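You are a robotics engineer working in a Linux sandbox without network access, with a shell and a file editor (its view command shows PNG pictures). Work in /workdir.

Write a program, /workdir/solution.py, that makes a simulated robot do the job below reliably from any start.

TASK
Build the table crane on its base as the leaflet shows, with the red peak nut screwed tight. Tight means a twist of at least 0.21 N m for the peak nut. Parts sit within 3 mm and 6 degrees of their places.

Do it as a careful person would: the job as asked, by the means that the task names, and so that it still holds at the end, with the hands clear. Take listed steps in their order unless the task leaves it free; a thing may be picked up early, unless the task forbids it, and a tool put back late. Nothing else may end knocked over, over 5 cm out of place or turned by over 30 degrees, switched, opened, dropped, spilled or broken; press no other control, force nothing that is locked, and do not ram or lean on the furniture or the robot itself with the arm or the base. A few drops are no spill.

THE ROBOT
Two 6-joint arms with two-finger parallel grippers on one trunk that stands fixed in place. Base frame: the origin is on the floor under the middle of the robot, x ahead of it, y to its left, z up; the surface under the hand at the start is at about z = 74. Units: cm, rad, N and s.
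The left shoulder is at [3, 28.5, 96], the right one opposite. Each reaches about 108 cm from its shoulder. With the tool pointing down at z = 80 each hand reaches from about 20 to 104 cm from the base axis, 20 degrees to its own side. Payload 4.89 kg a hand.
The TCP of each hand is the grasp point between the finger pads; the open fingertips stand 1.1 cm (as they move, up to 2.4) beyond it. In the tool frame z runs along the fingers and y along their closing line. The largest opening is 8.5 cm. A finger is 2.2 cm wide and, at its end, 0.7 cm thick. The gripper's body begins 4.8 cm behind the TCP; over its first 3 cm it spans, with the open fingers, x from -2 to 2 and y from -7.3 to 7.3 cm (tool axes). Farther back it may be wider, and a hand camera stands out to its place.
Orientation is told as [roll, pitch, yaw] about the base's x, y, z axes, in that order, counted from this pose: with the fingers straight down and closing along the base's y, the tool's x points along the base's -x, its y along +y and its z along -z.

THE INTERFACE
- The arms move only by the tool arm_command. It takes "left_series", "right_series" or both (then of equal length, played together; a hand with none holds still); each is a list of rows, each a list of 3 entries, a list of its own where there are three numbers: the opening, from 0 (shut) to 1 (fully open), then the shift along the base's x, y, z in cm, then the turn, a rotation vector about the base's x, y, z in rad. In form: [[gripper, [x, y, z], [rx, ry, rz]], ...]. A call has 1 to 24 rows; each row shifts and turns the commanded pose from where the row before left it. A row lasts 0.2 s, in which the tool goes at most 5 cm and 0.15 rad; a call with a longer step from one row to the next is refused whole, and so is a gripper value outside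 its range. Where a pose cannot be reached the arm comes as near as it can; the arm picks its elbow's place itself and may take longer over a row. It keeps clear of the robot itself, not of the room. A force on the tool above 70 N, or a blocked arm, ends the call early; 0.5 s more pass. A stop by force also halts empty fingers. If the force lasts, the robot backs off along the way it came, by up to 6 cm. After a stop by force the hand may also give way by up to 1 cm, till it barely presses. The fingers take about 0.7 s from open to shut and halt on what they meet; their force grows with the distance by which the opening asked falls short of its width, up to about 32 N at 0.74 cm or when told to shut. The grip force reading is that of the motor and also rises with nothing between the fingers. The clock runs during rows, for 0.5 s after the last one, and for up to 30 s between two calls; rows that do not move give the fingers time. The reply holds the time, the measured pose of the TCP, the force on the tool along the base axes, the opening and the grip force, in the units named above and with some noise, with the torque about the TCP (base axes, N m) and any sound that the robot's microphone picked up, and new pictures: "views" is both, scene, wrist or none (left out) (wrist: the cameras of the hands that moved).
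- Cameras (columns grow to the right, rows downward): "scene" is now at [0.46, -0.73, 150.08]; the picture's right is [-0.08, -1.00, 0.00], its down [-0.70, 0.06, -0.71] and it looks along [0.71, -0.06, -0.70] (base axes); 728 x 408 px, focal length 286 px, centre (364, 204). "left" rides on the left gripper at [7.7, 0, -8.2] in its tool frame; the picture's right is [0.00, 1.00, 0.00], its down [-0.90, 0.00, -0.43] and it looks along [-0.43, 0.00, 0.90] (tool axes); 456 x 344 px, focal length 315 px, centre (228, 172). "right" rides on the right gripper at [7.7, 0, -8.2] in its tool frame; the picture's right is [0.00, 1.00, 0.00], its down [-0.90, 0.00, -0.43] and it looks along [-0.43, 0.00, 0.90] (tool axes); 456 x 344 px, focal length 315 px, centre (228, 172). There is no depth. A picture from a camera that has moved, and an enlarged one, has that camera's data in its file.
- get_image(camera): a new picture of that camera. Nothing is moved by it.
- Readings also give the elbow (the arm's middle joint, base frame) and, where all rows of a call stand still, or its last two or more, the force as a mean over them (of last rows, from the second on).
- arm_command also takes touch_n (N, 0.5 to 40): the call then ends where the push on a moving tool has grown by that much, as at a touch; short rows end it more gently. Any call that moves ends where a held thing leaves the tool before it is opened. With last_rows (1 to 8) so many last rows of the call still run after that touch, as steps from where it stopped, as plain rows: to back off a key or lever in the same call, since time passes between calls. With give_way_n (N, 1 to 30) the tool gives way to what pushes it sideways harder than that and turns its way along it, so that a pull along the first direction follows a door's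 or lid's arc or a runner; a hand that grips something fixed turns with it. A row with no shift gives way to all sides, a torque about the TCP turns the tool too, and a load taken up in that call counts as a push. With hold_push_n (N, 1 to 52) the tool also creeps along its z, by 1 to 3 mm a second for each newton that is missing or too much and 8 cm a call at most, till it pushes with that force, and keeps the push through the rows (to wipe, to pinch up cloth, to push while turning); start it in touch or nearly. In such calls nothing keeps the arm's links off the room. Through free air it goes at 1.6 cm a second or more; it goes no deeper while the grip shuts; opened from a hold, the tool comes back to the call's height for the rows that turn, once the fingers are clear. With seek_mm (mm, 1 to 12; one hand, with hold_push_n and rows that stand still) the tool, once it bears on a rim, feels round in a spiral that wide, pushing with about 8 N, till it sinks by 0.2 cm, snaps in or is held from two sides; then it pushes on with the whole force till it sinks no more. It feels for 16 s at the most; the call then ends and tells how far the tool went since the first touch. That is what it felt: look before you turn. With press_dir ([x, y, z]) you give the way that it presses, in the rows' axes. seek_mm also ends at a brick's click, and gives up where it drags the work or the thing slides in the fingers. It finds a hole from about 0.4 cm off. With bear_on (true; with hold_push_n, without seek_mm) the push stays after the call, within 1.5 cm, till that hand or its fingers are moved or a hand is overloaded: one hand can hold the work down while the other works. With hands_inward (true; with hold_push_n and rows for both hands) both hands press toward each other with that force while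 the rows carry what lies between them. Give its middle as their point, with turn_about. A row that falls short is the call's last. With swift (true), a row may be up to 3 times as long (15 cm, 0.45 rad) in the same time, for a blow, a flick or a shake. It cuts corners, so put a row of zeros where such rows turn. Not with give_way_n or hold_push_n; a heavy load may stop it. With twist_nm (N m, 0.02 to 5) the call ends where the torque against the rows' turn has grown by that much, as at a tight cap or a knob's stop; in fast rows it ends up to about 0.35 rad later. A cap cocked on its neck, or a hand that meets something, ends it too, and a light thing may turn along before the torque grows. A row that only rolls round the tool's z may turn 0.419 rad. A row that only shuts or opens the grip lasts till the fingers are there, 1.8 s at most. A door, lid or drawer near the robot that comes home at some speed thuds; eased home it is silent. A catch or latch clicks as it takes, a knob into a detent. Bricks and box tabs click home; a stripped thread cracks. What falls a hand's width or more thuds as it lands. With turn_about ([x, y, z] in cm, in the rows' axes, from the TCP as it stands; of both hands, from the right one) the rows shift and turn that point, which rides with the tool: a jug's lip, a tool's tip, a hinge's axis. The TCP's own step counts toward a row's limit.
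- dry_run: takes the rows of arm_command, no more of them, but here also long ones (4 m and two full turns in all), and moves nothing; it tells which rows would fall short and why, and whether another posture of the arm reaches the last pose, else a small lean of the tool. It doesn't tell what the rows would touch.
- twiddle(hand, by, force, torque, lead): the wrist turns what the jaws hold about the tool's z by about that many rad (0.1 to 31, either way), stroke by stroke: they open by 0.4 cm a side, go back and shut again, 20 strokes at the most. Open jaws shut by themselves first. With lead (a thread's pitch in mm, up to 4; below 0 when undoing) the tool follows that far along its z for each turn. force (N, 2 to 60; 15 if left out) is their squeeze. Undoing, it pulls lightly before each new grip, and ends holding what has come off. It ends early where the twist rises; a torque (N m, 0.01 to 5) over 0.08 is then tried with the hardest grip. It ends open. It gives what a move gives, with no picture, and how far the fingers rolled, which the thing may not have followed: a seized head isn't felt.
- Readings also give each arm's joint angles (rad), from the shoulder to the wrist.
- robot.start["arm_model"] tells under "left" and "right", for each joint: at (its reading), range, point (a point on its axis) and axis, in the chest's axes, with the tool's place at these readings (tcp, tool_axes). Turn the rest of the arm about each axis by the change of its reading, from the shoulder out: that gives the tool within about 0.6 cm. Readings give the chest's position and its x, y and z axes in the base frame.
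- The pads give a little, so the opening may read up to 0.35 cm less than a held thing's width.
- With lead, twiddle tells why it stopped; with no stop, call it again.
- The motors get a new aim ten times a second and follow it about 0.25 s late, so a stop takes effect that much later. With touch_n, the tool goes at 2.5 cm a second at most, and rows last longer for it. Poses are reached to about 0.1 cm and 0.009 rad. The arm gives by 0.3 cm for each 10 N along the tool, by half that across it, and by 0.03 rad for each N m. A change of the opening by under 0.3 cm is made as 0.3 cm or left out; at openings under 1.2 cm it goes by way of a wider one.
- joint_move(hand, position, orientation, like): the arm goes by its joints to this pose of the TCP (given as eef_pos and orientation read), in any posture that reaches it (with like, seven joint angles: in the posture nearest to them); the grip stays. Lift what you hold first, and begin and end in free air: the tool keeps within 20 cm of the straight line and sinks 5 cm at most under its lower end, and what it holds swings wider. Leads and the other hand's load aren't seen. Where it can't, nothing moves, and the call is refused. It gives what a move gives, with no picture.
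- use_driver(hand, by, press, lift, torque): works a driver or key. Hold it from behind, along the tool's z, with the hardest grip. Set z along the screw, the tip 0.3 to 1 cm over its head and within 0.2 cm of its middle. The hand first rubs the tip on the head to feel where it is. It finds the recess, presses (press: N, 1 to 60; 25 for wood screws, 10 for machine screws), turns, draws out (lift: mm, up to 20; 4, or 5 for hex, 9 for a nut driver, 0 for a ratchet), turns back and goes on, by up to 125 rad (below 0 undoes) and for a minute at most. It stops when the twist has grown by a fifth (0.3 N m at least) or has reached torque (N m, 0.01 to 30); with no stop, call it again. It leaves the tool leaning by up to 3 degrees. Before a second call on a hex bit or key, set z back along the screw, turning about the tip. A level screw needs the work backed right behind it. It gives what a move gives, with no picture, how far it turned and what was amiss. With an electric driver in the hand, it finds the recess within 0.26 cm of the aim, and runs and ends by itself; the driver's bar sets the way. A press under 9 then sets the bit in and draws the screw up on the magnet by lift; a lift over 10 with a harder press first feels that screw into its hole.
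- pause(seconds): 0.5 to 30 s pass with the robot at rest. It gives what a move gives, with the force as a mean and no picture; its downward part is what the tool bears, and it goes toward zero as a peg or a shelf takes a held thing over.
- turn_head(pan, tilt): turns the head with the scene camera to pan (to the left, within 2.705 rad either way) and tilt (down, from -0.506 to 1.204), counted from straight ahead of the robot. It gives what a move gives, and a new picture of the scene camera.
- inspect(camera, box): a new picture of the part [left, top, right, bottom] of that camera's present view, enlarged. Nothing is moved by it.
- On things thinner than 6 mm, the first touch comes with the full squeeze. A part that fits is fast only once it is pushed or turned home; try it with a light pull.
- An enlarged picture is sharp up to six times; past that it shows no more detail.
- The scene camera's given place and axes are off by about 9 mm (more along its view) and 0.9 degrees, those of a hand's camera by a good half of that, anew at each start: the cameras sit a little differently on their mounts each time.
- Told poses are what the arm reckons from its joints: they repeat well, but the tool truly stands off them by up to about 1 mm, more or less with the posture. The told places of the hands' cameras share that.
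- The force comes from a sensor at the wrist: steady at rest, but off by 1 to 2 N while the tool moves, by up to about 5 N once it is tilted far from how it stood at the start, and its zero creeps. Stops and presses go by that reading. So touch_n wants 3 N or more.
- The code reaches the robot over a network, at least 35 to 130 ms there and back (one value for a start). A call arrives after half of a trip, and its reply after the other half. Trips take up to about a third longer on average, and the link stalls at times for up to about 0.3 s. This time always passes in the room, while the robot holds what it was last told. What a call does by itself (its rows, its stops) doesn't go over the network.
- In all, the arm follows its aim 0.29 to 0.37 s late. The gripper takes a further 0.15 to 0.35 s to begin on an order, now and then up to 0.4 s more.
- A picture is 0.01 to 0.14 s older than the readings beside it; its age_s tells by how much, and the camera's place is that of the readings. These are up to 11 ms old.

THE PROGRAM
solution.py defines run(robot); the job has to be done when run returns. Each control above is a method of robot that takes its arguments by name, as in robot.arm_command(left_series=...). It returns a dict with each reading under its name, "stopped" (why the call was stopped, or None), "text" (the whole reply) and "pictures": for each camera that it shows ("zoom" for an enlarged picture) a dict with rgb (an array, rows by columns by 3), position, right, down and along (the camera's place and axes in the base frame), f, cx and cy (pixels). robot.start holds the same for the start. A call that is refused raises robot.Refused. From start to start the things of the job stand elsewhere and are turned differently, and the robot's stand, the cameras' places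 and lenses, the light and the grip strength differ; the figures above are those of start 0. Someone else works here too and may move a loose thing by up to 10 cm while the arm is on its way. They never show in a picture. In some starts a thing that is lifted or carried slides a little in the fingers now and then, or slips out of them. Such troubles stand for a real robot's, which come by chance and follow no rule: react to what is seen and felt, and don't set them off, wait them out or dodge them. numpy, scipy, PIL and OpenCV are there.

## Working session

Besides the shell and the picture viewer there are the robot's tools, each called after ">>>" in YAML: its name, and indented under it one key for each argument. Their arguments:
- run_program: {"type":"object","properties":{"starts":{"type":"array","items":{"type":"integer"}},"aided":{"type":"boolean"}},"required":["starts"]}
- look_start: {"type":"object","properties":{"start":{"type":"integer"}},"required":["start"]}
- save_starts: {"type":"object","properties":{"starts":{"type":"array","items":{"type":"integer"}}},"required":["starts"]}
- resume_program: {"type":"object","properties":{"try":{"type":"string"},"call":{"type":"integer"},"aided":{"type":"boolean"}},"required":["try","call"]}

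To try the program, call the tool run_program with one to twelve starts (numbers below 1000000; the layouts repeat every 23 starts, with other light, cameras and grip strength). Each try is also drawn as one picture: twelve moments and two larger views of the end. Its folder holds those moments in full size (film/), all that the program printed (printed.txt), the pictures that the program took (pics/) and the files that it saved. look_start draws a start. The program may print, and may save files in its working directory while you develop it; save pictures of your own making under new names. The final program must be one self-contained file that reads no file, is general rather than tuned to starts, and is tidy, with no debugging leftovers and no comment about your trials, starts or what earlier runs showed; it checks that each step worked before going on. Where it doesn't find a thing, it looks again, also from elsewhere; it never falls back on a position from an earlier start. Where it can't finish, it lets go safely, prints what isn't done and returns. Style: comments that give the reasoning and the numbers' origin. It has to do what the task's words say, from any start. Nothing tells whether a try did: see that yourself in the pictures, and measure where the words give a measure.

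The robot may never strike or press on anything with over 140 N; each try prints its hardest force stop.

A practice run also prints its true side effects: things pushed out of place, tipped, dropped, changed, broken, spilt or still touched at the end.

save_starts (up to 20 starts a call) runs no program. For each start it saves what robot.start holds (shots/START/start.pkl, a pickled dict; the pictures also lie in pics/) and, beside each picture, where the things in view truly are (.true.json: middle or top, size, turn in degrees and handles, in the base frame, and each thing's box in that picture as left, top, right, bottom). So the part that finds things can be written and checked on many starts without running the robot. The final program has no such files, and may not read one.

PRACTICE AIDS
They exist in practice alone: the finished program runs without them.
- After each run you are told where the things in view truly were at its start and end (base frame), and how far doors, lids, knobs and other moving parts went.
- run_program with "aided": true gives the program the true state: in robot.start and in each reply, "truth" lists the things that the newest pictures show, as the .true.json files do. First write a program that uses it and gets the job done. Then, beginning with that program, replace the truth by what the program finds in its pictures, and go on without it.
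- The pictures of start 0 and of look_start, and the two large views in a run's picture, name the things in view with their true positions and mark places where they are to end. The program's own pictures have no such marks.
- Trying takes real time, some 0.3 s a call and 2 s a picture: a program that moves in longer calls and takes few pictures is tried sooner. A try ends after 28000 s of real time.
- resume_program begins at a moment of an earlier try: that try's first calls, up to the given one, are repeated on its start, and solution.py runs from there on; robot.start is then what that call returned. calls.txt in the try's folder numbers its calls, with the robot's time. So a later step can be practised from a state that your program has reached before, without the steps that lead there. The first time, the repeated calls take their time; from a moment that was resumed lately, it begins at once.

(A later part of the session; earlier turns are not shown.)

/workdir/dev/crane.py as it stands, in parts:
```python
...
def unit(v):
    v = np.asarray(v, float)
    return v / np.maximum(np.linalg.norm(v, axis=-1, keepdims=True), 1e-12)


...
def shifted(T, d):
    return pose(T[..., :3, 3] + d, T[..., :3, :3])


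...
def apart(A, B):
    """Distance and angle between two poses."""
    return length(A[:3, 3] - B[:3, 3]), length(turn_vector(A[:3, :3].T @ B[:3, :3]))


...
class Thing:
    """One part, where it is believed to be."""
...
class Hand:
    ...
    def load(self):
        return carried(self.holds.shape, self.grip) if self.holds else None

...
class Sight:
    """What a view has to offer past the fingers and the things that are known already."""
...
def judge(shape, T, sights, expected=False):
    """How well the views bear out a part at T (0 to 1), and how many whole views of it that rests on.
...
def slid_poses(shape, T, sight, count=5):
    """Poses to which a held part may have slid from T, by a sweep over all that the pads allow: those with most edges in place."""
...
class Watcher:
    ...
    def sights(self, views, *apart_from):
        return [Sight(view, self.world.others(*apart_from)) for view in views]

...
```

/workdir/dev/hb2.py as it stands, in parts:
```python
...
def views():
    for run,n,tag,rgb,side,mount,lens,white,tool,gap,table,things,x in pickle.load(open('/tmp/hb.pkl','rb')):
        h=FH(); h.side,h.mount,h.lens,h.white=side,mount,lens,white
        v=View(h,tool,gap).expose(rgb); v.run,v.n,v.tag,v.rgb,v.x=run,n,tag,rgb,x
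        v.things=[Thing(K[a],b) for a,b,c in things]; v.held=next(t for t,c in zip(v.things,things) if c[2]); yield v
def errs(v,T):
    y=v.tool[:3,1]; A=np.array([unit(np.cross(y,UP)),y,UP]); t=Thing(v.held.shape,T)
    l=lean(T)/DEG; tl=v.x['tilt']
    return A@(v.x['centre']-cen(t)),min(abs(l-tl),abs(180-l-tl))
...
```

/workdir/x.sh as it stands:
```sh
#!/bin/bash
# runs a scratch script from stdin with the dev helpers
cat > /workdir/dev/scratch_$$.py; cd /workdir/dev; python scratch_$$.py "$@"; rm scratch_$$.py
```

View /workdir/pics/o.png

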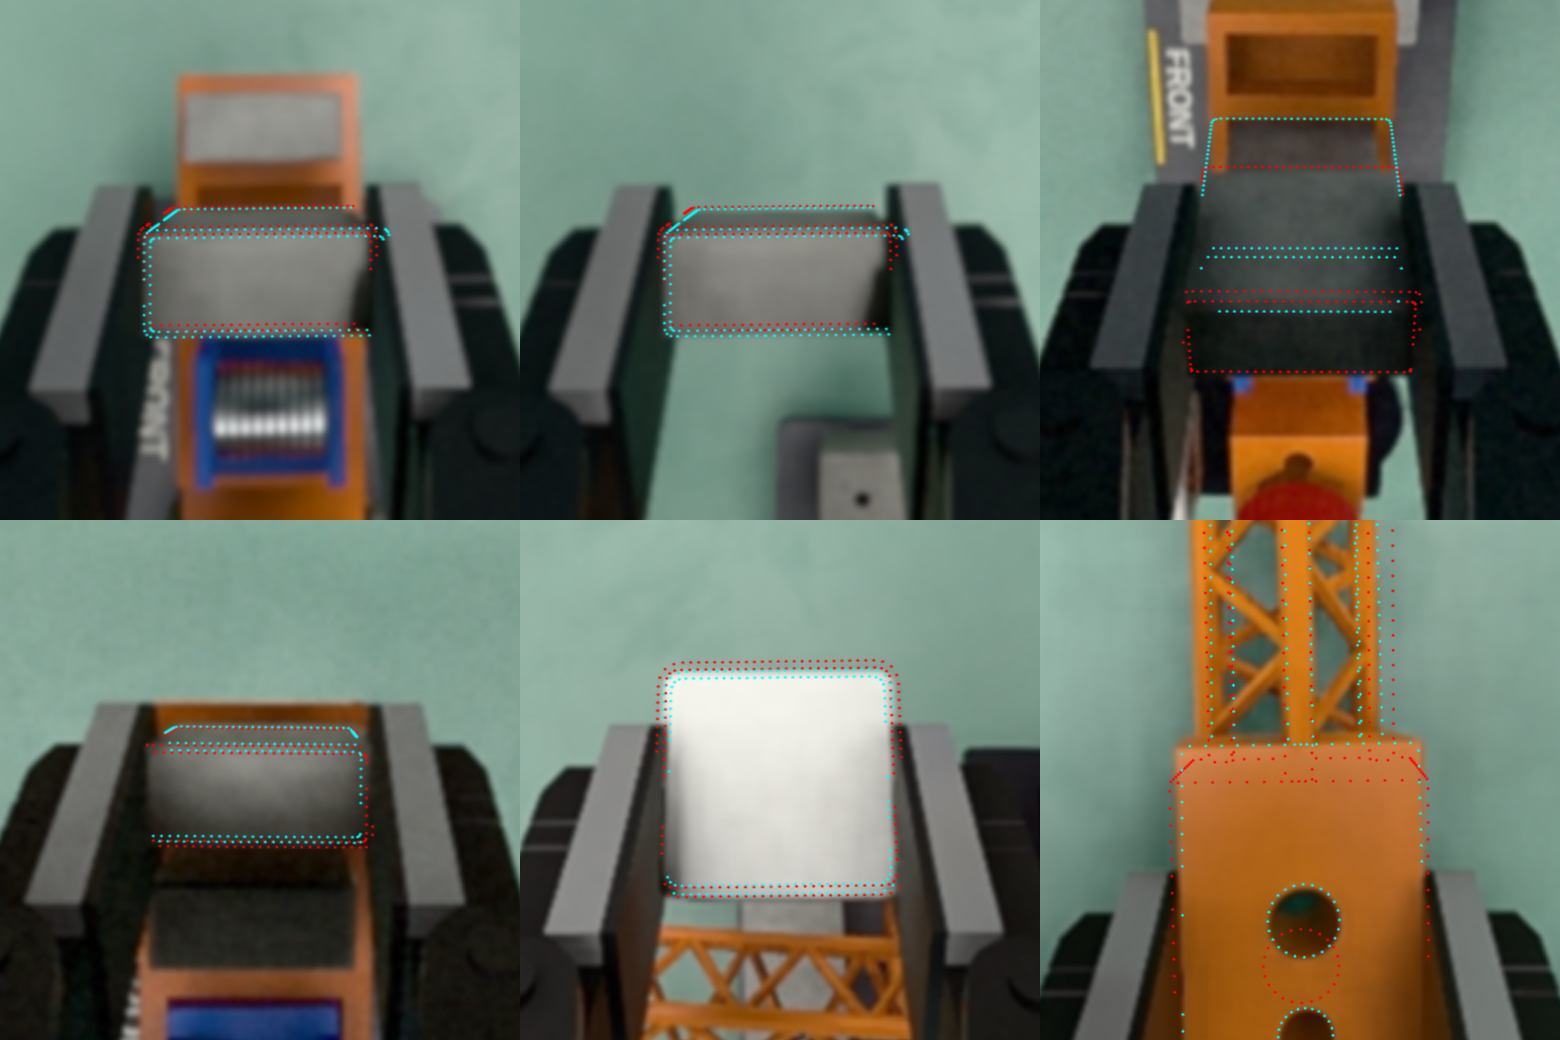

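```bash
cd /workdir; cat > dev/hb3.py <<'EOF'
"""Development only: all candidates of the in-hand search, for tuning handicaps."""
from hb2 import *
def job(k):
    out=[]
    for i,v in enumerate(views()):
        if i%2!=k: continue
        shape,T=v.held.shape,v.held.pose; sights=[Sight(v,[t for t in v.things if t is not v.held])]
        axes=v.tool[:3,:3]; level=unit(np.cross(axes[:,1],UP)); plumb=np.c_[level,axes[:,1],np.cross(level,axes[:,1])]
        C=[('slid',d,fit(shape,shifted(T,-d*UP),sights,SLID,(.2,.12,.08),plumb)) for d in (0,.3,.6,.9)]
        C+=[('side',d,fit(shape,shifted(T,-d*UP),sights,[.1,.1,.005,.005,.003,.005],(.2,.12,.08),plumb)) for d in (0,.3,.6)]
        C+=[('both',d,fit(shape,shifted(T,-d*UP),sights,[.02,.1,.05,.005,.003,.005],(.2,.12,.08),plumb)) for d in (0,.3,.6)]
        C+=[('free',0,fit(shape,s,sights,IN_HAND,(.25,.15,.08),axes)) for s in [T]+slid_poses(shape,T,sights[0])]
        rows=[]
        for kind,d,P in C:
            m=Thing(shape,P).middle-v.held.middle
            rows.append((kind,d,judge(shape,P,sights,True)[0],np.array([m@level,m@axes[:,1],m[2]]),apart(P,T),*errs(v,P)))
        out.append((i,v.run,v.n,shape.name,errs(v,T),rows))
    return out
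if __name__=='__main__':
    pickle.dump(sorted(sum(mp.Pool(2).map(job,(0,1)),[])),open('/tmp/hb3.pkl','wb'))
EOF
cd dev; time python hb3.py; cd ..; ./x.sh <<'EOF'
import pickle,numpy as np
np.set_printoptions(precision=2,suppress=True)
R=pickle.load(open('/tmp/hb3.pkl','rb'))
def ev(h,name,verbose=False):
    E=[];bad=[]
    for i,run,n,nm,(e0,a0),rows in R:
        r=max(rows,key=lambda r:r[2]-h(*r[:2],r[3],r[4])); e,a=r[5],r[6]
        E.append((abs(e[0]),abs(e[1]),abs(e[2]),a))
        if abs(e[0])>.17 or abs(e[2])>.2 or a>3: bad.append(i); 
        if verbose and bad and bad[-1]==i: print(i,run,n,nm,e0,round(a0),'->',r[0],r[1],round(r[2],2),e,round(a))
    E=np.array(E); print(name,np.sqrt((np.minimum(E,[.4,.4,.5,8])**2).mean(0)).round(3).tolist(),len(bad),bad)
old=lambda k,d,m,ap:.025*d if k=='slid' else .07+.03*ap[0]+.15*ap[1] if k=='free' else 9
ev(old,'old')
for kinds in (('slid',),('slid','side'),('both',),('slid','both'),('slid','side','both')):
  for q in (2,4,8):
    for up in (.3,):
      ev(lambda k,d,m,ap:(.07+.03*ap[0]+.15*ap[1] if k=='free' else .05*abs(m[2])+q*m[0]**2 if k in kinds else 9)+up*max(m[2]-.1,0),str((kinds,q,up)))
EOF
```

```text
old [0.069, 0.053, 0.084, 1.317] 29 [17, 53, 57, 73, 74, 75, 76, 77, 78, 79, 80, 81, 82, 83, 84, 90, 119, 120, 123, 124, 155, 159, 275, 380, 381, 382, 383, 385, 386]
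(('slid',), 2, 0.3) [0.068, 0.053, 0.081, 1.374] 28 [17, 18, 53, 57, 65, 74, 75, 76, 77, 78, 79, 80, 81, 82, 83, 84, 90, 119, 120, 123, 124, 155, 159, 275, 381, 382, 383, 385]
(('slid',), 4, 0.3) [0.068, 0.053, 0.081, 1.374] 28 [17, 18, 53, 57, 65, 74, 75, 76, 77, 78, 79, 80, 81, 82, 83, 84, 90, 119, 120, 123, 124, 155, 159, 275, 381, 382, 383, 385]
(('slid',), 8, 0.3) [0.068, 0.053, 0.081, 1.374] 28 [17, 18, 53, 57, 65, 74, 75, 76, 77, 78, 79, 80, 81, 82, 83, 84, 90, 119, 120, 123, 124, 155, 159, 275, 381, 382, 383, 385]
(('slid', 'side'), 2, 0.3) [0.067, 0.052, 0.08, 1.383] 29 [17, 18, 53, 57, 65, 73, 74, 75, 76, 77, 78, 79, 80, 81, 82, 83, 84, 90, 119, 120, 123, 124, 155, 159, 275, 382, 383, 384, 385]
(('slid', 'side'), 4, 0.3) [0.067, 0.052, 0.08, 1.382] 29 [17, 18, 53, 57, 65, 73, 74, 75, 76, 77, 78, 79, 80, 81, 82, 83, 84, 90, 119, 120, 123, 124, 155, 159, 275, 382, 383, 384, 385]
(('slid', 'side'), 8, 0.3) [0.068, 0.052, 0.081, 1.383] 29 [17, 18, 53, 57, 65, 73, 74, 75, 76, 77, 78, 79, 80, 81, 82, 83, 84, 90, 119, 120, 123, 124, 155, 159, 275, 382, 383, 384, 385]
(('both',), 2, 0.3) [0.067, 0.052, 0.075, 1.407] 31 [17, 53, 57, 65, 66, 73, 74, 75, 76, 77, 78, 79, 80, 81, 82, 83, 84, 89, 119, 120, 123, 124, 155, 159, 272, 275, 382, 383, 384, 385, 386]
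(('both',), 4, 0.3) [0.067, 0.052, 0.074, 1.407] 30 [17, 53, 57, 65, 66, 73, 74, 75, 76, 77, 78, 79, 80, 81, 82, 83, 84, 119, 120, 123, 124, 155, 159, 272, 275, 382, 383, 384, 385, 386]
(('both',), 8, 0.3) [0.067, 0.052, 0.074, 1.407] 30 [17, 53, 57, 65, 66, 73, 74, 75, 76, 77, 78, 79, 80, 81, 82, 83, 84, 119, 120, 123, 124, 155, 159, 272, 275, 382, 383, 384, 385, 386]
(('slid', 'both'), 2, 0.3) [0.067, 0.052, 0.076, 1.382] 29 [17, 18, 53, 57, 65, 73, 74, 75, 76, 77, 78, 79, 80, 81, 82, 83, 84, 89, 119, 120, 123, 124, 155, 159, 275, 382, 383, 384, 385]
(('slid', 'both'), 4, 0.3) [0.067, 0.052, 0.075, 1.382] 28 [17, 18, 53, 57, 65, 73, 74, 75, 76, 77, 78, 79, 80, 81, 82, 83, 84, 119, 120, 123, 124, 155, 159, 275, 382, 383, 384, 385]
(('slid', 'both'), 8, 0.3) [0.067, 0.052, 0.075, 1.382] 28 [17, 18, 53, 57, 65, 73, 74, 75, 76, 77, 78, 79, 80, 81, 82, 83, 84, 119, 120, 123, 124, 155, 159, 275, 382, 383, 384, 385]
(('slid', 'side', 'both'), 2, 0.3) [0.067, 0.052, 0.077, 1.382] 29 [17, 18, 53, 57, 65, 73, 74, 75, 76, 77, 78, 79, 80, 81, 82, 83, 84, 89, 119, 120, 123, 124, 155, 159, 275, 382, 383, 384, 385]
(('slid', 'side', 'both'), 4, 0.3) [0.067, 0.052, 0.076, 1.382] 28 [17, 18, 53, 57, 65, 73, 74, 75, 76, 77, 78, 79, 80, 81, 82, 83, 84, 119, 120, 123, 124, 155, 159, 275, 382, 383, 384, 385]
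(('slid', 'side', 'both'), 8, 0.3) [0.067, 0.052, 0.076, 1.382] 28 [17, 18, 53, 57, 65, 73, 74, 75, 76, 77, 78, 79, 80, 81, 82, 83, 84, 119, 120, 123, 124, 155, 159, 275, 382, 383, 384, 385]
real	1m51.656s
user	3m35.448s
sys	0m3.569s
```

```bash
cd /workdir && ls src dev && wc -l src/*.py && cat build.sh && cat src/h_search.py
```

```text
dev:
__pycache__
cal1.pkl
col0.py
crane.py
crane014.py
digest.py
ed.py
err.py
ex.py
fit0.py
fit1.pkl
fit19.pkl
fit2.pkl
fixed.pkl
g13.py
geo.py
harness.py
hb.py
hb2.py
hb3.py
mock.py
mocks.sh
models0.py
mounts.pkl
rb.py
rec.py
replay.py
sag1.py
sheet.py
show.py
snap.py
t1.py
t10.py
t11.py
t12.py
t2.py
t3.py
t4.py
t5.py
t6.py
t7.py
t8.py
t9.py
truth.py
tt.py
vt.py
xlib.py

src:
a_head.py
b_kit.py
c_body.py
d_world.py
e_hand.py
f_plan.py
g_view.py
h_search.py
i_watch.py
j_build.py
   121 src/a_head.py
   222 src/b_kit.py
   148 src/c_body.py
   186 src/d_world.py
    97 src/e_hand.py
   481 src/f_plan.py
   233 src/g_view.py
   302 src/h_search.py
   426 src/i_watch.py
   424 src/j_build.py
  2640 total
#!/bin/bash
# joins the sections into one program
cat /workdir/src/[a-z]_*.py > /workdir/dev/crane.py
# ---------------------------------------------------------------- searching

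# How far a fit may shift and turn a part: along x, y and z, then about them.
RESTING = np.array([1, 1, .05, .02, .02, .3])        # on a known floor
LAID = np.array([1, 1, .03, .006, .006, .3])         # in a known rest on the table
LEANING = np.array([1, 1, 1, .3, .3, .3])
IN_HAND = np.array([.3, .1, .3, .02, .15, .02])      # held; in the tool's axes
SLID = np.array([.005, .1, .3, .005, .003, .005])    # held, and only slid down the pads
GOOD = .5      # a true pose scores 0.6 to 0.95
SURE = .78     # a wrong one doesn't score as much as this
ABSENT = .36   # an empty place scores less than this
# The table as far as the arms reach, in cells of 0.5 cm.
CELLS = np.dstack(np.meshgrid(np.arange(35, 125, .5), np.arange(-80, 80, .5), indexing='ij'))


@functools.lru_cache(None)
def leanings(shape):
    """A part's rests, and poses like them for directions 25 degrees apart that may point down."""
    k = np.arange(66) + .5
    z, angle = 1 - k / 33, k * math.pi * (3 - math.sqrt(5))
    poses = list(shape.rests)
    for down in np.c_[np.sqrt(1 - z ** 2) * np.cos(angle), np.sqrt(1 - z ** 2) * np.sin(angle), z]:
        # Symmetry makes many of them one, and nothing stands on end that is as long as the jib.
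        known = -(np.array(poses)[:, None] @ shape.alike)[..., 2, :3]
        if (known @ down).max() < math.cos(15 * DEG) and ((shape.corners - shape.middle) @ down).max() < 6:
            poses.append(shape.lowered(down))
    return np.array(poses)


def at_height(cells, z):
    return np.dstack([cells, np.full(cells.shape[:2], z)])


def stencils(shape, outlines, size, band):
    """For each colour of a part: where a picture should show it, and a band round that where it shouldn't."""
    colours = list(dict.fromkeys(['any'] + [colour for _, colour in shape.pieces]))
    label = np.zeros(size[::-1], np.uint8)
    for (_, colour), pixels in zip(shape.pieces, outlines):
        fill(label, pixels, colours.index(colour) + 1)
    for number, colour in enumerate(colours[1:], 2):
        inside = label == number
        near = cv2.dilate(inside.view(np.uint8), np.ones((2 * band + 1,) * 2, np.uint8)) > 0
        yield colour, inside, near & ~inside & (label != 1)


def judge(shape, T, sights, expected=False):
    """How well the views bear out a part at T (0 to 1), and how many whole views of it that rests on.

    Its edges have to show, and its colour has to stand out from what is round it.  A part that is expected there,
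    in the hand or on the crane, often has its like behind it, so it only has to show its colour.
    """
    sums, edges, seen = {}, np.zeros(2), 0.
    for sight in sights:
        view = sight.view
        marks = Marks(sight, shape, T).match(.1)
        if marks.shown < .1:
            continue
        seen += marks.shown
        edges += marks.lengths @ (marks.strength * ramp(np.abs(marks.offsets), 2, 1)), marks.lengths.sum()
        outlines = [view.project(apply(T, corners))[0] for corners, _ in shape.pieces]
        depth = view.project(apply(T, shape.middle[None]))[1][0]
        band = max(2, round(.35 * view.f / max(depth, 5)))
        low, high = np.clip([np.vstack(outlines).min(0) - band, np.vstack(outlines).max(0) + band + 2], 0, view.size).astype(int)
        pixels = np.dstack(np.meshgrid(np.arange(low[0], high[0]), np.arange(low[1], high[1])))
        for colour, *areas in stencils(shape, [o - low for o in outlines], high - low, band):
            likeness, shown = sight.evidence(colour, pixels, depth - .5)
            if expected:
                likeness, shown = sample(view.colours[colour], pixels) * areas[0], sample(sight.front, pixels) > depth - .5
            sums[colour] = sums.get(colour, 0) + np.array([[likeness[a & shown].sum(), (a & shown).sum()] for a in areas])
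    contrasts = [np.subtract(*(s[:, 0] / (s[:, 1] + 1))) for s in sums.values() if s[0, 1] > 15]
    if not contrasts:
        return 0., 0.
    return math.sqrt(max(np.mean(contrasts), 0) * edges[0] / (edges[1] + 1)), seen


def slid_poses(shape, T, sight, count=5):
    """Poses to which a held part may have slid from T, by a sweep over all that the pads allow: those with most edges in place."""
    view, axes = sight.view, sight.view.tool[:3, :3]
    du, dv = (cv2.Sobel(view.image, -1, k, 1 - k, scale=1 / 8) for k in (1, 0))
    # For 8 directions: where an edge runs across that direction, widened to half a step of the sweep.
    maps = [ramp(np.linalg.norm(math.cos(a) * du + math.sin(a) * dv, axis=2), .02, .07) for a in np.arange(8) * math.pi / 8]
    maps = np.vstack([cv2.GaussianBlur(cv2.dilate(m, np.ones((3, 3))), (0, 0), 1.5) for m in maps])
    shifts = grid(np.arange(-1, 1.01, .1), (0,), np.arange(-.8, 1.51, .1))
    pivot, found = apply(view.tool, [[0, 0, 1.5]])[0], []
    for angle in np.arange(-42, 43, 3) * DEG:
        turned = nudged(T, np.array([0, 0, 0, 0, angle, 0]), pivot, axes)
        marks = Marks(sight, shape, turned)
        if len(marks.points):
            pixels = np.clip(view.project(apply(turned, marks.points) + (shifts @ axes.T)[:, None])[0], 0, view.size - 1)
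            pixels[..., 1] += np.round(np.arctan2(*marks.normals.T[::-1]) * 8 / math.pi) % 8 * view.size[1]
            scores = sample(maps, pixels) @ marks.lengths / marks.lengths.sum()
            found.append((scores.max(), shifted(turned, axes @ shifts[scores.argmax()])))
    return [T for _, T in sorted(found, key=first)[-count:]]


def find_in_hand(shape, T, sights):
    """The score and pose of a held part that was at T, from views with one tool pose.

    They leave its distance in doubt by 0.15 cm, which is worse than the grip was known.  So the part is taken to have
    stayed, or to have slid straight down, unless another pose scores clearly better.
    """
    axes = sights[0].view.tool[:3, :3]
    level = unit(np.cross(axes[:, 1], UP))
    plumb = np.c_[level, axes[:, 1], np.cross(level, axes[:, 1])]
    found = [(.025 * down, fit(shape, shifted(T, -down * UP), sights, SLID, (.2, .12, .08), plumb)) for down in (0, .3, .6, .9)]
    for start in [T] + slid_poses(shape, T, sights[0]):
        P = fit(shape, start, sights, IN_HAND, (.25, .15, .08), axes)
        found.append((.07 + .03 * apart(P, T)[0] + .15 * apart(P, T)[1], P))
    scores = [judge(shape, P, sights, True)[0] for _, P in found]
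    k = np.argmax([score - handicap for score, (handicap, _) in zip(scores, found)])
    return scores[k], found[k][1]


def find_leaning(shape, T, sights):
    """The best score and pose for a part that leans on the rim of its seat at T."""
    starts = [shifted(T @ pose(R=turn(angle * axis)), .3 * UP) for angle in (-.4, -.2, .2, .4) for axis in np.eye(3)[:2]]
    poses = [fit(shape, start, sights, LEANING / 3) for start in starts]
    return max(((judge(shape, P, sights, True)[0], P) for P in poses), key=first)


class Gauge:
    """Tells how far the crane's top has given way at the next place since a first view.

    Pressed beside the tower's axis, the deck and all on it tip as one on the edge of the last mast.
    """

    def __init__(self, world, view):
        self.world, self.parts = world, world.crane[JIB - 1:]
        self.top, self.point = joined(self.parts, world.place[:3, 3]), world.place[:3, 3]
        arm = (self.point - self.parts[0].pose[:3, 3]) * [1, 1, 0]
        self.outward, self.lever = unit(arm), length(arm) - 2.2
        self.start = np.eye(4)
        self.clarity, self.start = self.find(self.sight(view), 0, [.1, .1, .05, .01, .01, .02])

    def sight(self, view):
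        return Sight(view, self.world.others(*self.parts))

    def find(self, sight, angle, doubt):
        """The share of the top's edges that are in place, and its pose, fitted from a start that is tipped by an angle."""
        T = turned_about(self.start, self.parts[0].pose[:3, 3] + 2.2 * self.outward, turn(angle * np.cross(UP, self.outward)))
        found = []
        for reaches in ((.2, .12, .08), (.4, .2, .12, .08))[:1 + (angle == 0)]:
            P = fit(self.top, T, [sight], doubt, reaches)
            marks = Marks(sight, self.top, P).match(.1)
            found.append((marks.lengths @ (marks.strength * ramp(np.abs(marks.offsets), 1.5, .5)) / (marks.lengths.sum() + 1), P))
        return max(found, key=first)

    def read(self, view):
        """The shift of the place, or None if the top isn't found again."""
        sight = self.sight(view)
        # A fit draws the edges in from 0.1 cm.  The nut's peak is 8 cm from the pivot.
        angles = np.arange(13) * .09 / max(self.lever, 8)
        clarity, T = max((self.find(sight, angle, [.1, .1, .02, .004, .004, .02]) for angle in angles), key=first)
        note('gauge', self.clarity, clarity, (apply(T, [self.point]) - apply(self.start, [self.point]))[0] @ np.c_[self.outward, np.cross(UP, self.outward), UP])
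        return (apply(T, [self.point]) - apply(self.start, [self.point]))[0] if clarity > .65 * self.clarity else None


def joined(parts, middle):
    """Several things as one shape in the base frame, with all that a fit needs."""
    whole = Shape('top', 1, 'any')
    for part in parts:
        T, edges = part.pose, part.shape.edges
        whole.edges.append(np.c_[apply(T, edges[:, :3]), (edges[:, 3:12].reshape(-1, 3) @ T[:3, :3].T).reshape(-1, 9), edges[:, 12:]])
        whole.hulls += [(planes @ inverse(T), apply(T, corners), colour) for planes, corners, colour in part.shape.hulls]
    whole.edges, whole.middle = np.vstack(whole.edges), middle
    return whole


def vote(sights, colour, z):
    """For each cell at height z: its mean likeness to a colour over the views that show it."""
    total, count = 0, 0
    for sight in sights:
        likeness, shown = sight.evidence(colour, *sight.view.project(at_height(CELLS, z)))
        total, count = total + likeness * shown, count + shown
    return (total / np.maximum(count, 1)).astype(np.float32)


def table_inset(sights, z):
    """For each cell, how far it lies inside the outline of the table's green; negative outside."""
    green = cv2.erode((vote(sights, 'table', z) > .6).view(np.uint8), np.ones((5, 5), np.uint8))
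    top = np.zeros_like(green)
    if green.any():
        cv2.fillConvexPoly(top, cv2.convexHull(cv2.findNonZero(green)), 1)
    # Along with the specks, the erosion took 1 cm off the outline.
    return 1 + .5 * (cv2.distanceTransform(top, cv2.DIST_L2, 5) - cv2.distanceTransform(1 - top, cv2.DIST_L2, 5))


def patches(shape, sights, floor, area):
    """Middles of the patches of a part's colour that no known thing explains, the strongest first."""
    width = min(.25 * shape.radius, 1.5)
    votes = vote(sights, shape.colour, floor + 1.2) * area
    # Taking off a wider mean leaves little of a patch that is far larger than the part.
    votes = cv2.GaussianBlur(votes, (0, 0), width / .5) - cv2.GaussianBlur(votes, (0, 0), (width + shape.radius) / .5)
    while votes.max() > .27:
        peak = CELLS[np.unravel_index(votes.argmax(), votes.shape)]
        near = np.linalg.norm(CELLS - peak, axis=2) < shape.radius
        # The mean of the joined cells is nearer to the part's middle than the peak is.
        labels = cv2.connectedComponents(((votes > .4 * votes.max()) & near).view(np.uint8))[1]
        joined = labels == labels.flat[votes.argmax()]
        yield CELLS[joined].mean(0)
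        votes[joined | (np.linalg.norm(CELLS - peak, axis=2) < 3 * width)] = 0


def rough_poses(shape, sights, spot, floor, rests, count):
    """Tries a part at every yaw and place round a spot, against views redrawn as seen from above.  Gives the best poses."""
    scale, z = np.clip(22 / shape.radius, 3, 8), floor + 1.2
    span = 2 * math.pi / shape.turns if len(rests) == 1 and lean(rests[0]) < .1 else 2 * math.pi
    yaws = np.linspace(0, span, math.ceil(span / min(.7 / shape.radius, .2)), endpoint=False)
    poses = lying(shape, np.array(rests)[:, None], yaws, np.r_[spot, floor]).reshape(-1, 4, 4)
    play = int(max(.6 * shape.radius, 1.5) * scale)
    scores = np.zeros((len(poses), 2 * play + 1, 2 * play + 1), np.float32)
    for sight in sights:
        eye, most = sight.view.camera[:3, 3], 1.5 * shape.radius + 3
        outlines = []
        for corners, _ in shape.pieces:
            rays = apply(poses, corners) - eye
            outlines.append(scale * np.clip(eye[:2] + rays[..., :2] * (z - eye[2]) / np.minimum(rays[..., 2:], -1) - spot, -most, most))
        half = int(max(np.abs(o).max() for o in outlines)) + 4
        steps = np.arange(-half - play, half + play + 1) / scale
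        pixels, depth = sight.view.project(at_height(spot + np.dstack(np.meshgrid(steps, steps)), z))
        windows = {}
        for k in range(len(poses)):
            for colour, inside, band in stencils(shape, [o[k] + half for o in outlines], (2 * half + 1,) * 2, 3):
                if colour not in windows:
                    likeness, shown = sight.evidence(colour, pixels, depth)
                    windows[colour] = (likeness - .5) * shown
                weights = inside / (inside.sum() + 20) - band / (band.sum() + 20)
                scores[k] += cv2.matchTemplate(windows[colour], weights.astype(np.float32), cv2.TM_CCORR)
    best = scores.max((1, 2)).reshape(len(rests), -1)
    peaks = np.flatnonzero((best >= np.roll(best, 1, 1)) & (best >= np.roll(best, -1, 1)) & (best > max(.7 * best.max(), 0)))
    found = []
    for k in peaks[np.argsort(-best.flat[peaks])]:
        row, column = np.unravel_index(scores[k].argmax(), scores[k].shape)
        T = shifted(poses[k], np.array([column - play, row - play, 0]) / scale)
        if len(found) < count and all(apart(shape.likest(T, other), other)[1] > .25 for other in found):
            found.append(T)
    return found


def best_sights(sights, point, count=3):
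    """The views that show a point freely, steeply and from near."""
    merits = []
    for sight in sights:
        pixels, depth = sight.view.project(point + grid((-2, 0, 2), (-2, 0, 2), (0,))[None])
        steep = unit(sight.view.camera[:3, 3] - point)[2]
        shown = (sample(sight.front, pixels, cv2.INTER_NEAREST) > depth - 1).mean()
        merits.append(shown ** 2 * steep / math.sqrt(depth.mean()) * (steep > .45) * (shown > .3) * (depth.min() > 9))
    return [sights[i] for i in np.argsort(merits)[::-1][:count] if merits[i] > 0]


def merit(shape, T, sights):
    """The score of a pose; less where under half of the part is in view."""
    score, seen = judge(shape, T, sights)
    return score * min(seen / .5, 1)


def search(shape, sights, floor, area):
    """For each patch of a part's colour within an area: the score and best pose for the part lying there as it usually does."""
    for spot in itertools.islice(patches(shape, sights, floor, area), 10):
        chosen = best_sights(sights, np.r_[spot, floor + 1.2])
        poses = [fit(shape, T, chosen, RESTING) for T in rough_poses(shape, chosen, spot, floor, shape.rests[:1], 4)] if chosen else []
        if poses:
            yield max(((merit(shape, T, chosen), T) for T in poses), key=first)


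def search_tumbled(shape, sights, spot, floor, unlikely):
    """The score and best pose for a part that may lie any way at a spot.  unlikely(T) is taken off each pose's score."""
    chosen = best_sights(sights, np.r_[spot, floor + 1.2], 4)
    if not chosen:
        return 0, None

    def refined(T):
        T = fit(shape, T, chosen, LEANING, (.4, .25, .15, .1))
        return merit(shape, T, chosen) - unlikely(T), T

    # The rough poses may be 15 degrees off.  The outline of the colour draws them in from farther than the edges would.
    reaches = np.array([1, .7, .5, .3]) * min(.3 * shape.radius + .4, 2.5)
    starts = [fit(shape, T, chosen, LEANING, reaches, by_colour=True) for T in rough_poses(shape, chosen, spot, floor, leanings(shape), 8)]
    score, T = max(map(refined, starts + rough_poses(shape, chosen, spot, floor, shape.rests, 3)), key=first, default=(0, None))
    if T is None:
        return 0, None
    return max([(score, T)] + [refined(T @ other) for other in shape.lookalikes[1:]], key=first)


def find_leaflet(sights, z):
    """The pose of the leaflet's foot, or None: the nearest straight edge of white that is far longer than any grey part."""
    paper = (vote(sights, 'paper', z) > .5).view(np.uint8)
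    starts = CELLS[1:][paper[1:] > paper[:-1]]
    lines = []
    for angle in np.arange(-30, 31) * DEG:
        depth = starts @ [math.cos(angle), math.sin(angle)]
        lines += [starts[np.abs(depth - d) < .6] for d in np.unique((2 * depth).round()) / 2]
    lines = [points for points in lines if len(np.unique(points[:, 1])) > 44]
    if not lines:
        return None
    nearest = min(points[:, 0].mean() for points in lines)
    points = max((points for points in lines if points[:, 0].mean() < nearest + 1.5), key=len)
    slope, offset = np.polyfit(points[:, 1], points[:, 0], 1)
    y = np.percentile(points[:, 1], [5, 95]).mean()
    return pose([offset + slope * y - .25, y, z], turn(-math.atan(slope) * UP) @ turn([0, 16 * DEG, 0]))
```

```bash
cd /workdir && cat dev/hb3.py; echo ------; cat dev/hb2.py; echo -----; cat src/a_head.py
```

```text
"""Development only: all candidates of the in-hand search, for tuning handicaps."""
from hb2 import *
def job(k):
    out=[]
    for i,v in enumerate(views()):
        if i%2!=k: continue
        shape,T=v.held.shape,v.held.pose; sights=[Sight(v,[t for t in v.things if t is not v.held])]
        axes=v.tool[:3,:3]; level=unit(np.cross(axes[:,1],UP)); plumb=np.c_[level,axes[:,1],np.cross(level,axes[:,1])]
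        C=[('slid',d,fit(shape,shifted(T,-d*UP),sights,SLID,(.2,.12,.08),plumb)) for d in (0,.3,.6,.9)]
        C+=[('side',d,fit(shape,shifted(T,-d*UP),sights,[.1,.1,.005,.005,.003,.005],(.2,.12,.08),plumb)) for d in (0,.3,.6)]
        C+=[('both',d,fit(shape,shifted(T,-d*UP),sights,[.02,.1,.05,.005,.003,.005],(.2,.12,.08),plumb)) for d in (0,.3,.6)]
        C+=[('free',0,fit(shape,s,sights,IN_HAND,(.25,.15,.08),axes)) for s in [T]+slid_poses(shape,T,sights[0])]
        rows=[]
        for kind,d,P in C:
            m=Thing(shape,P).middle-v.held.middle
            rows.append((kind,d,judge(shape,P,sights,True)[0],np.array([m@level,m@axes[:,1],m[2]]),apart(P,T),*errs(v,P)))
        out.append((i,v.run,v.n,shape.name,errs(v,T),rows))
    return out
if __name__=='__main__':
    pickle.dump(sorted(sum(mp.Pool(2).map(job,(0,1)),[])),open('/tmp/hb3.pkl','wb'))
------
"""Development only: in-hand benchmark."""
from err import *
import multiprocessing as mp
def views():
    for run,n,tag,rgb,side,mount,lens,white,tool,gap,table,things,x in pickle.load(open('/tmp/hb.pkl','rb')):
        h=FH(); h.side,h.mount,h.lens,h.white=side,mount,lens,white
        v=View(h,tool,gap).expose(rgb); v.run,v.n,v.tag,v.rgb,v.x=run,n,tag,rgb,x
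        v.things=[Thing(K[a],b) for a,b,c in things]; v.held=next(t for t,c in zip(v.things,things) if c[2]); yield v
def errs(v,T):
    y=v.tool[:3,1]; A=np.array([unit(np.cross(y,UP)),y,UP]); t=Thing(v.held.shape,T)
    l=lean(T)/DEG; tl=v.x['tilt']
    return A@(v.x['centre']-cen(t)),min(abs(l-tl),abs(180-l-tl))
def job(k):
    out=[]
    for i,v in enumerate(views()):
        if i%2!=k: continue
        s,T=find_in_hand(v.held.shape,v.held.pose,[Sight(v,[t for t in v.things if t is not v.held])])
        out.append((i,v.run,v.n,v.held.shape.name,s,*errs(v,v.held.pose),*errs(v,T),apart(T,v.held.pose)))
    return out
if __name__=='__main__':
    R=sorted(sum(mp.Pool(2).map(job,(0,1)),[]))
    for i,run,n,name,s,e0,a0,e1,a1,ap in R:
        if max(length(e0),length(e1))>.2 or max(a0,a1)>2.5: print(i,run,n,name,'%.2f'%s,'prior',e0.round(2),'%.0f'%a0,'-> ',e1.round(2),'%.0f'%a1,' BAD'*int(length(e1)>.2 or a1>2.5))
    for name in K:
        E=np.array([r[7] for r in R if r[3]==name])
        if len(E): print(name,len(E),E.mean(0).round(2),E.std(0).round(2))
-----
"""Builds the table crane.

The hand cameras find the parts by fitting measured models of them to the
pictures.  A planner picks hand, grip and way for each part, and sets a part
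down for a new grip where one grip can't serve both ends.  Each part is looked
at before it is taken, in the hand above its place, and again once it is there.

Units are cm, rad and N.  A pose is a 4 x 4 matrix in the robot's base frame.
"""
import collections
import copy
import functools
import itertools
import math

import cv2
import numpy as np
from scipy.optimize import least_squares
from scipy.spatial import ConvexHull
from scipy.spatial.transform import Rotation

UP = np.array([0., 0., 1.])
DEG = math.pi / 180


def note(*a):
    pass


class Trouble(Exception):
    """A step went wrong; the text says how."""
    weight = 3    # how much of the patience with one step it uses up


class Changed(Trouble):
    """Something isn't where the plan has it."""
    weight = 1


class Dropped(Changed):
    def __init__(self, thing):
        super().__init__('the %s has left the fingers' % thing.shape.name)
        self.thing = thing


class Stuck(Trouble):
    """Trying again is unlikely to help."""
    weight = 15


def first(pair):
    return pair[0]


# ------------------------------------------------------------ rigid motions

def unit(v):
    v = np.asarray(v, float)
    return v / np.maximum(np.linalg.norm(v, axis=-1, keepdims=True), 1e-12)


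def length(v):
    return float(np.linalg.norm(v))


def turn(vector):
    """Rotation matrix of a rotation vector (or of a stack of them)."""
    return Rotation.from_rotvec(vector).as_matrix()


def turn_vector(R):
    return Rotation.from_matrix(R).as_rotvec()


def pose(p=(0, 0, 0), R=np.eye(3)):
    p, R = np.asarray(p, float), np.asarray(R, float)
    T = np.zeros(np.broadcast_shapes(p.shape[:-1], R.shape[:-2]) + (4, 4))
    T[..., :3, :3], T[..., :3, 3], T[..., 3, 3] = R, p, 1
    return T


def spin(angle):
    """Pose (or stack of poses) turned about z."""
    return pose(R=turn(np.multiply.outer(angle, UP)))


def inverse(T):
    R = np.swapaxes(T[..., :3, :3], -1, -2)
    return pose(-(R @ T[..., :3, 3:])[..., 0], R)


def apply(T, points):
    return np.asarray(points) @ np.swapaxes(T[..., :3, :3], -1, -2) + T[..., None, :3, 3]


def shifted(T, d):
    return pose(T[..., :3, 3] + d, T[..., :3, :3])


def turned_about(T, point, R):
    return pose(point) @ pose(R=R) @ pose(-np.asarray(point)) @ T


def apart(A, B):
    """Distance and angle between two poses."""
    return length(A[:3, 3] - B[:3, 3]), length(turn_vector(A[:3, :3].T @ B[:3, :3]))


def lean(T):
    """Angle between a pose's z axis and the vertical."""
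    return np.arccos(np.clip(T[..., 2, 2], -1, 1))


def swing(a, b):
    """The least rotation that takes the unit vector a to b."""
    axis = np.cross(a, b)
    if length(axis) < 1e-9:
        axis = np.cross(a, [.6, .8, 0])
    return turn(unit(axis) * math.acos(np.clip(np.dot(a, b), -1, 1)))
```

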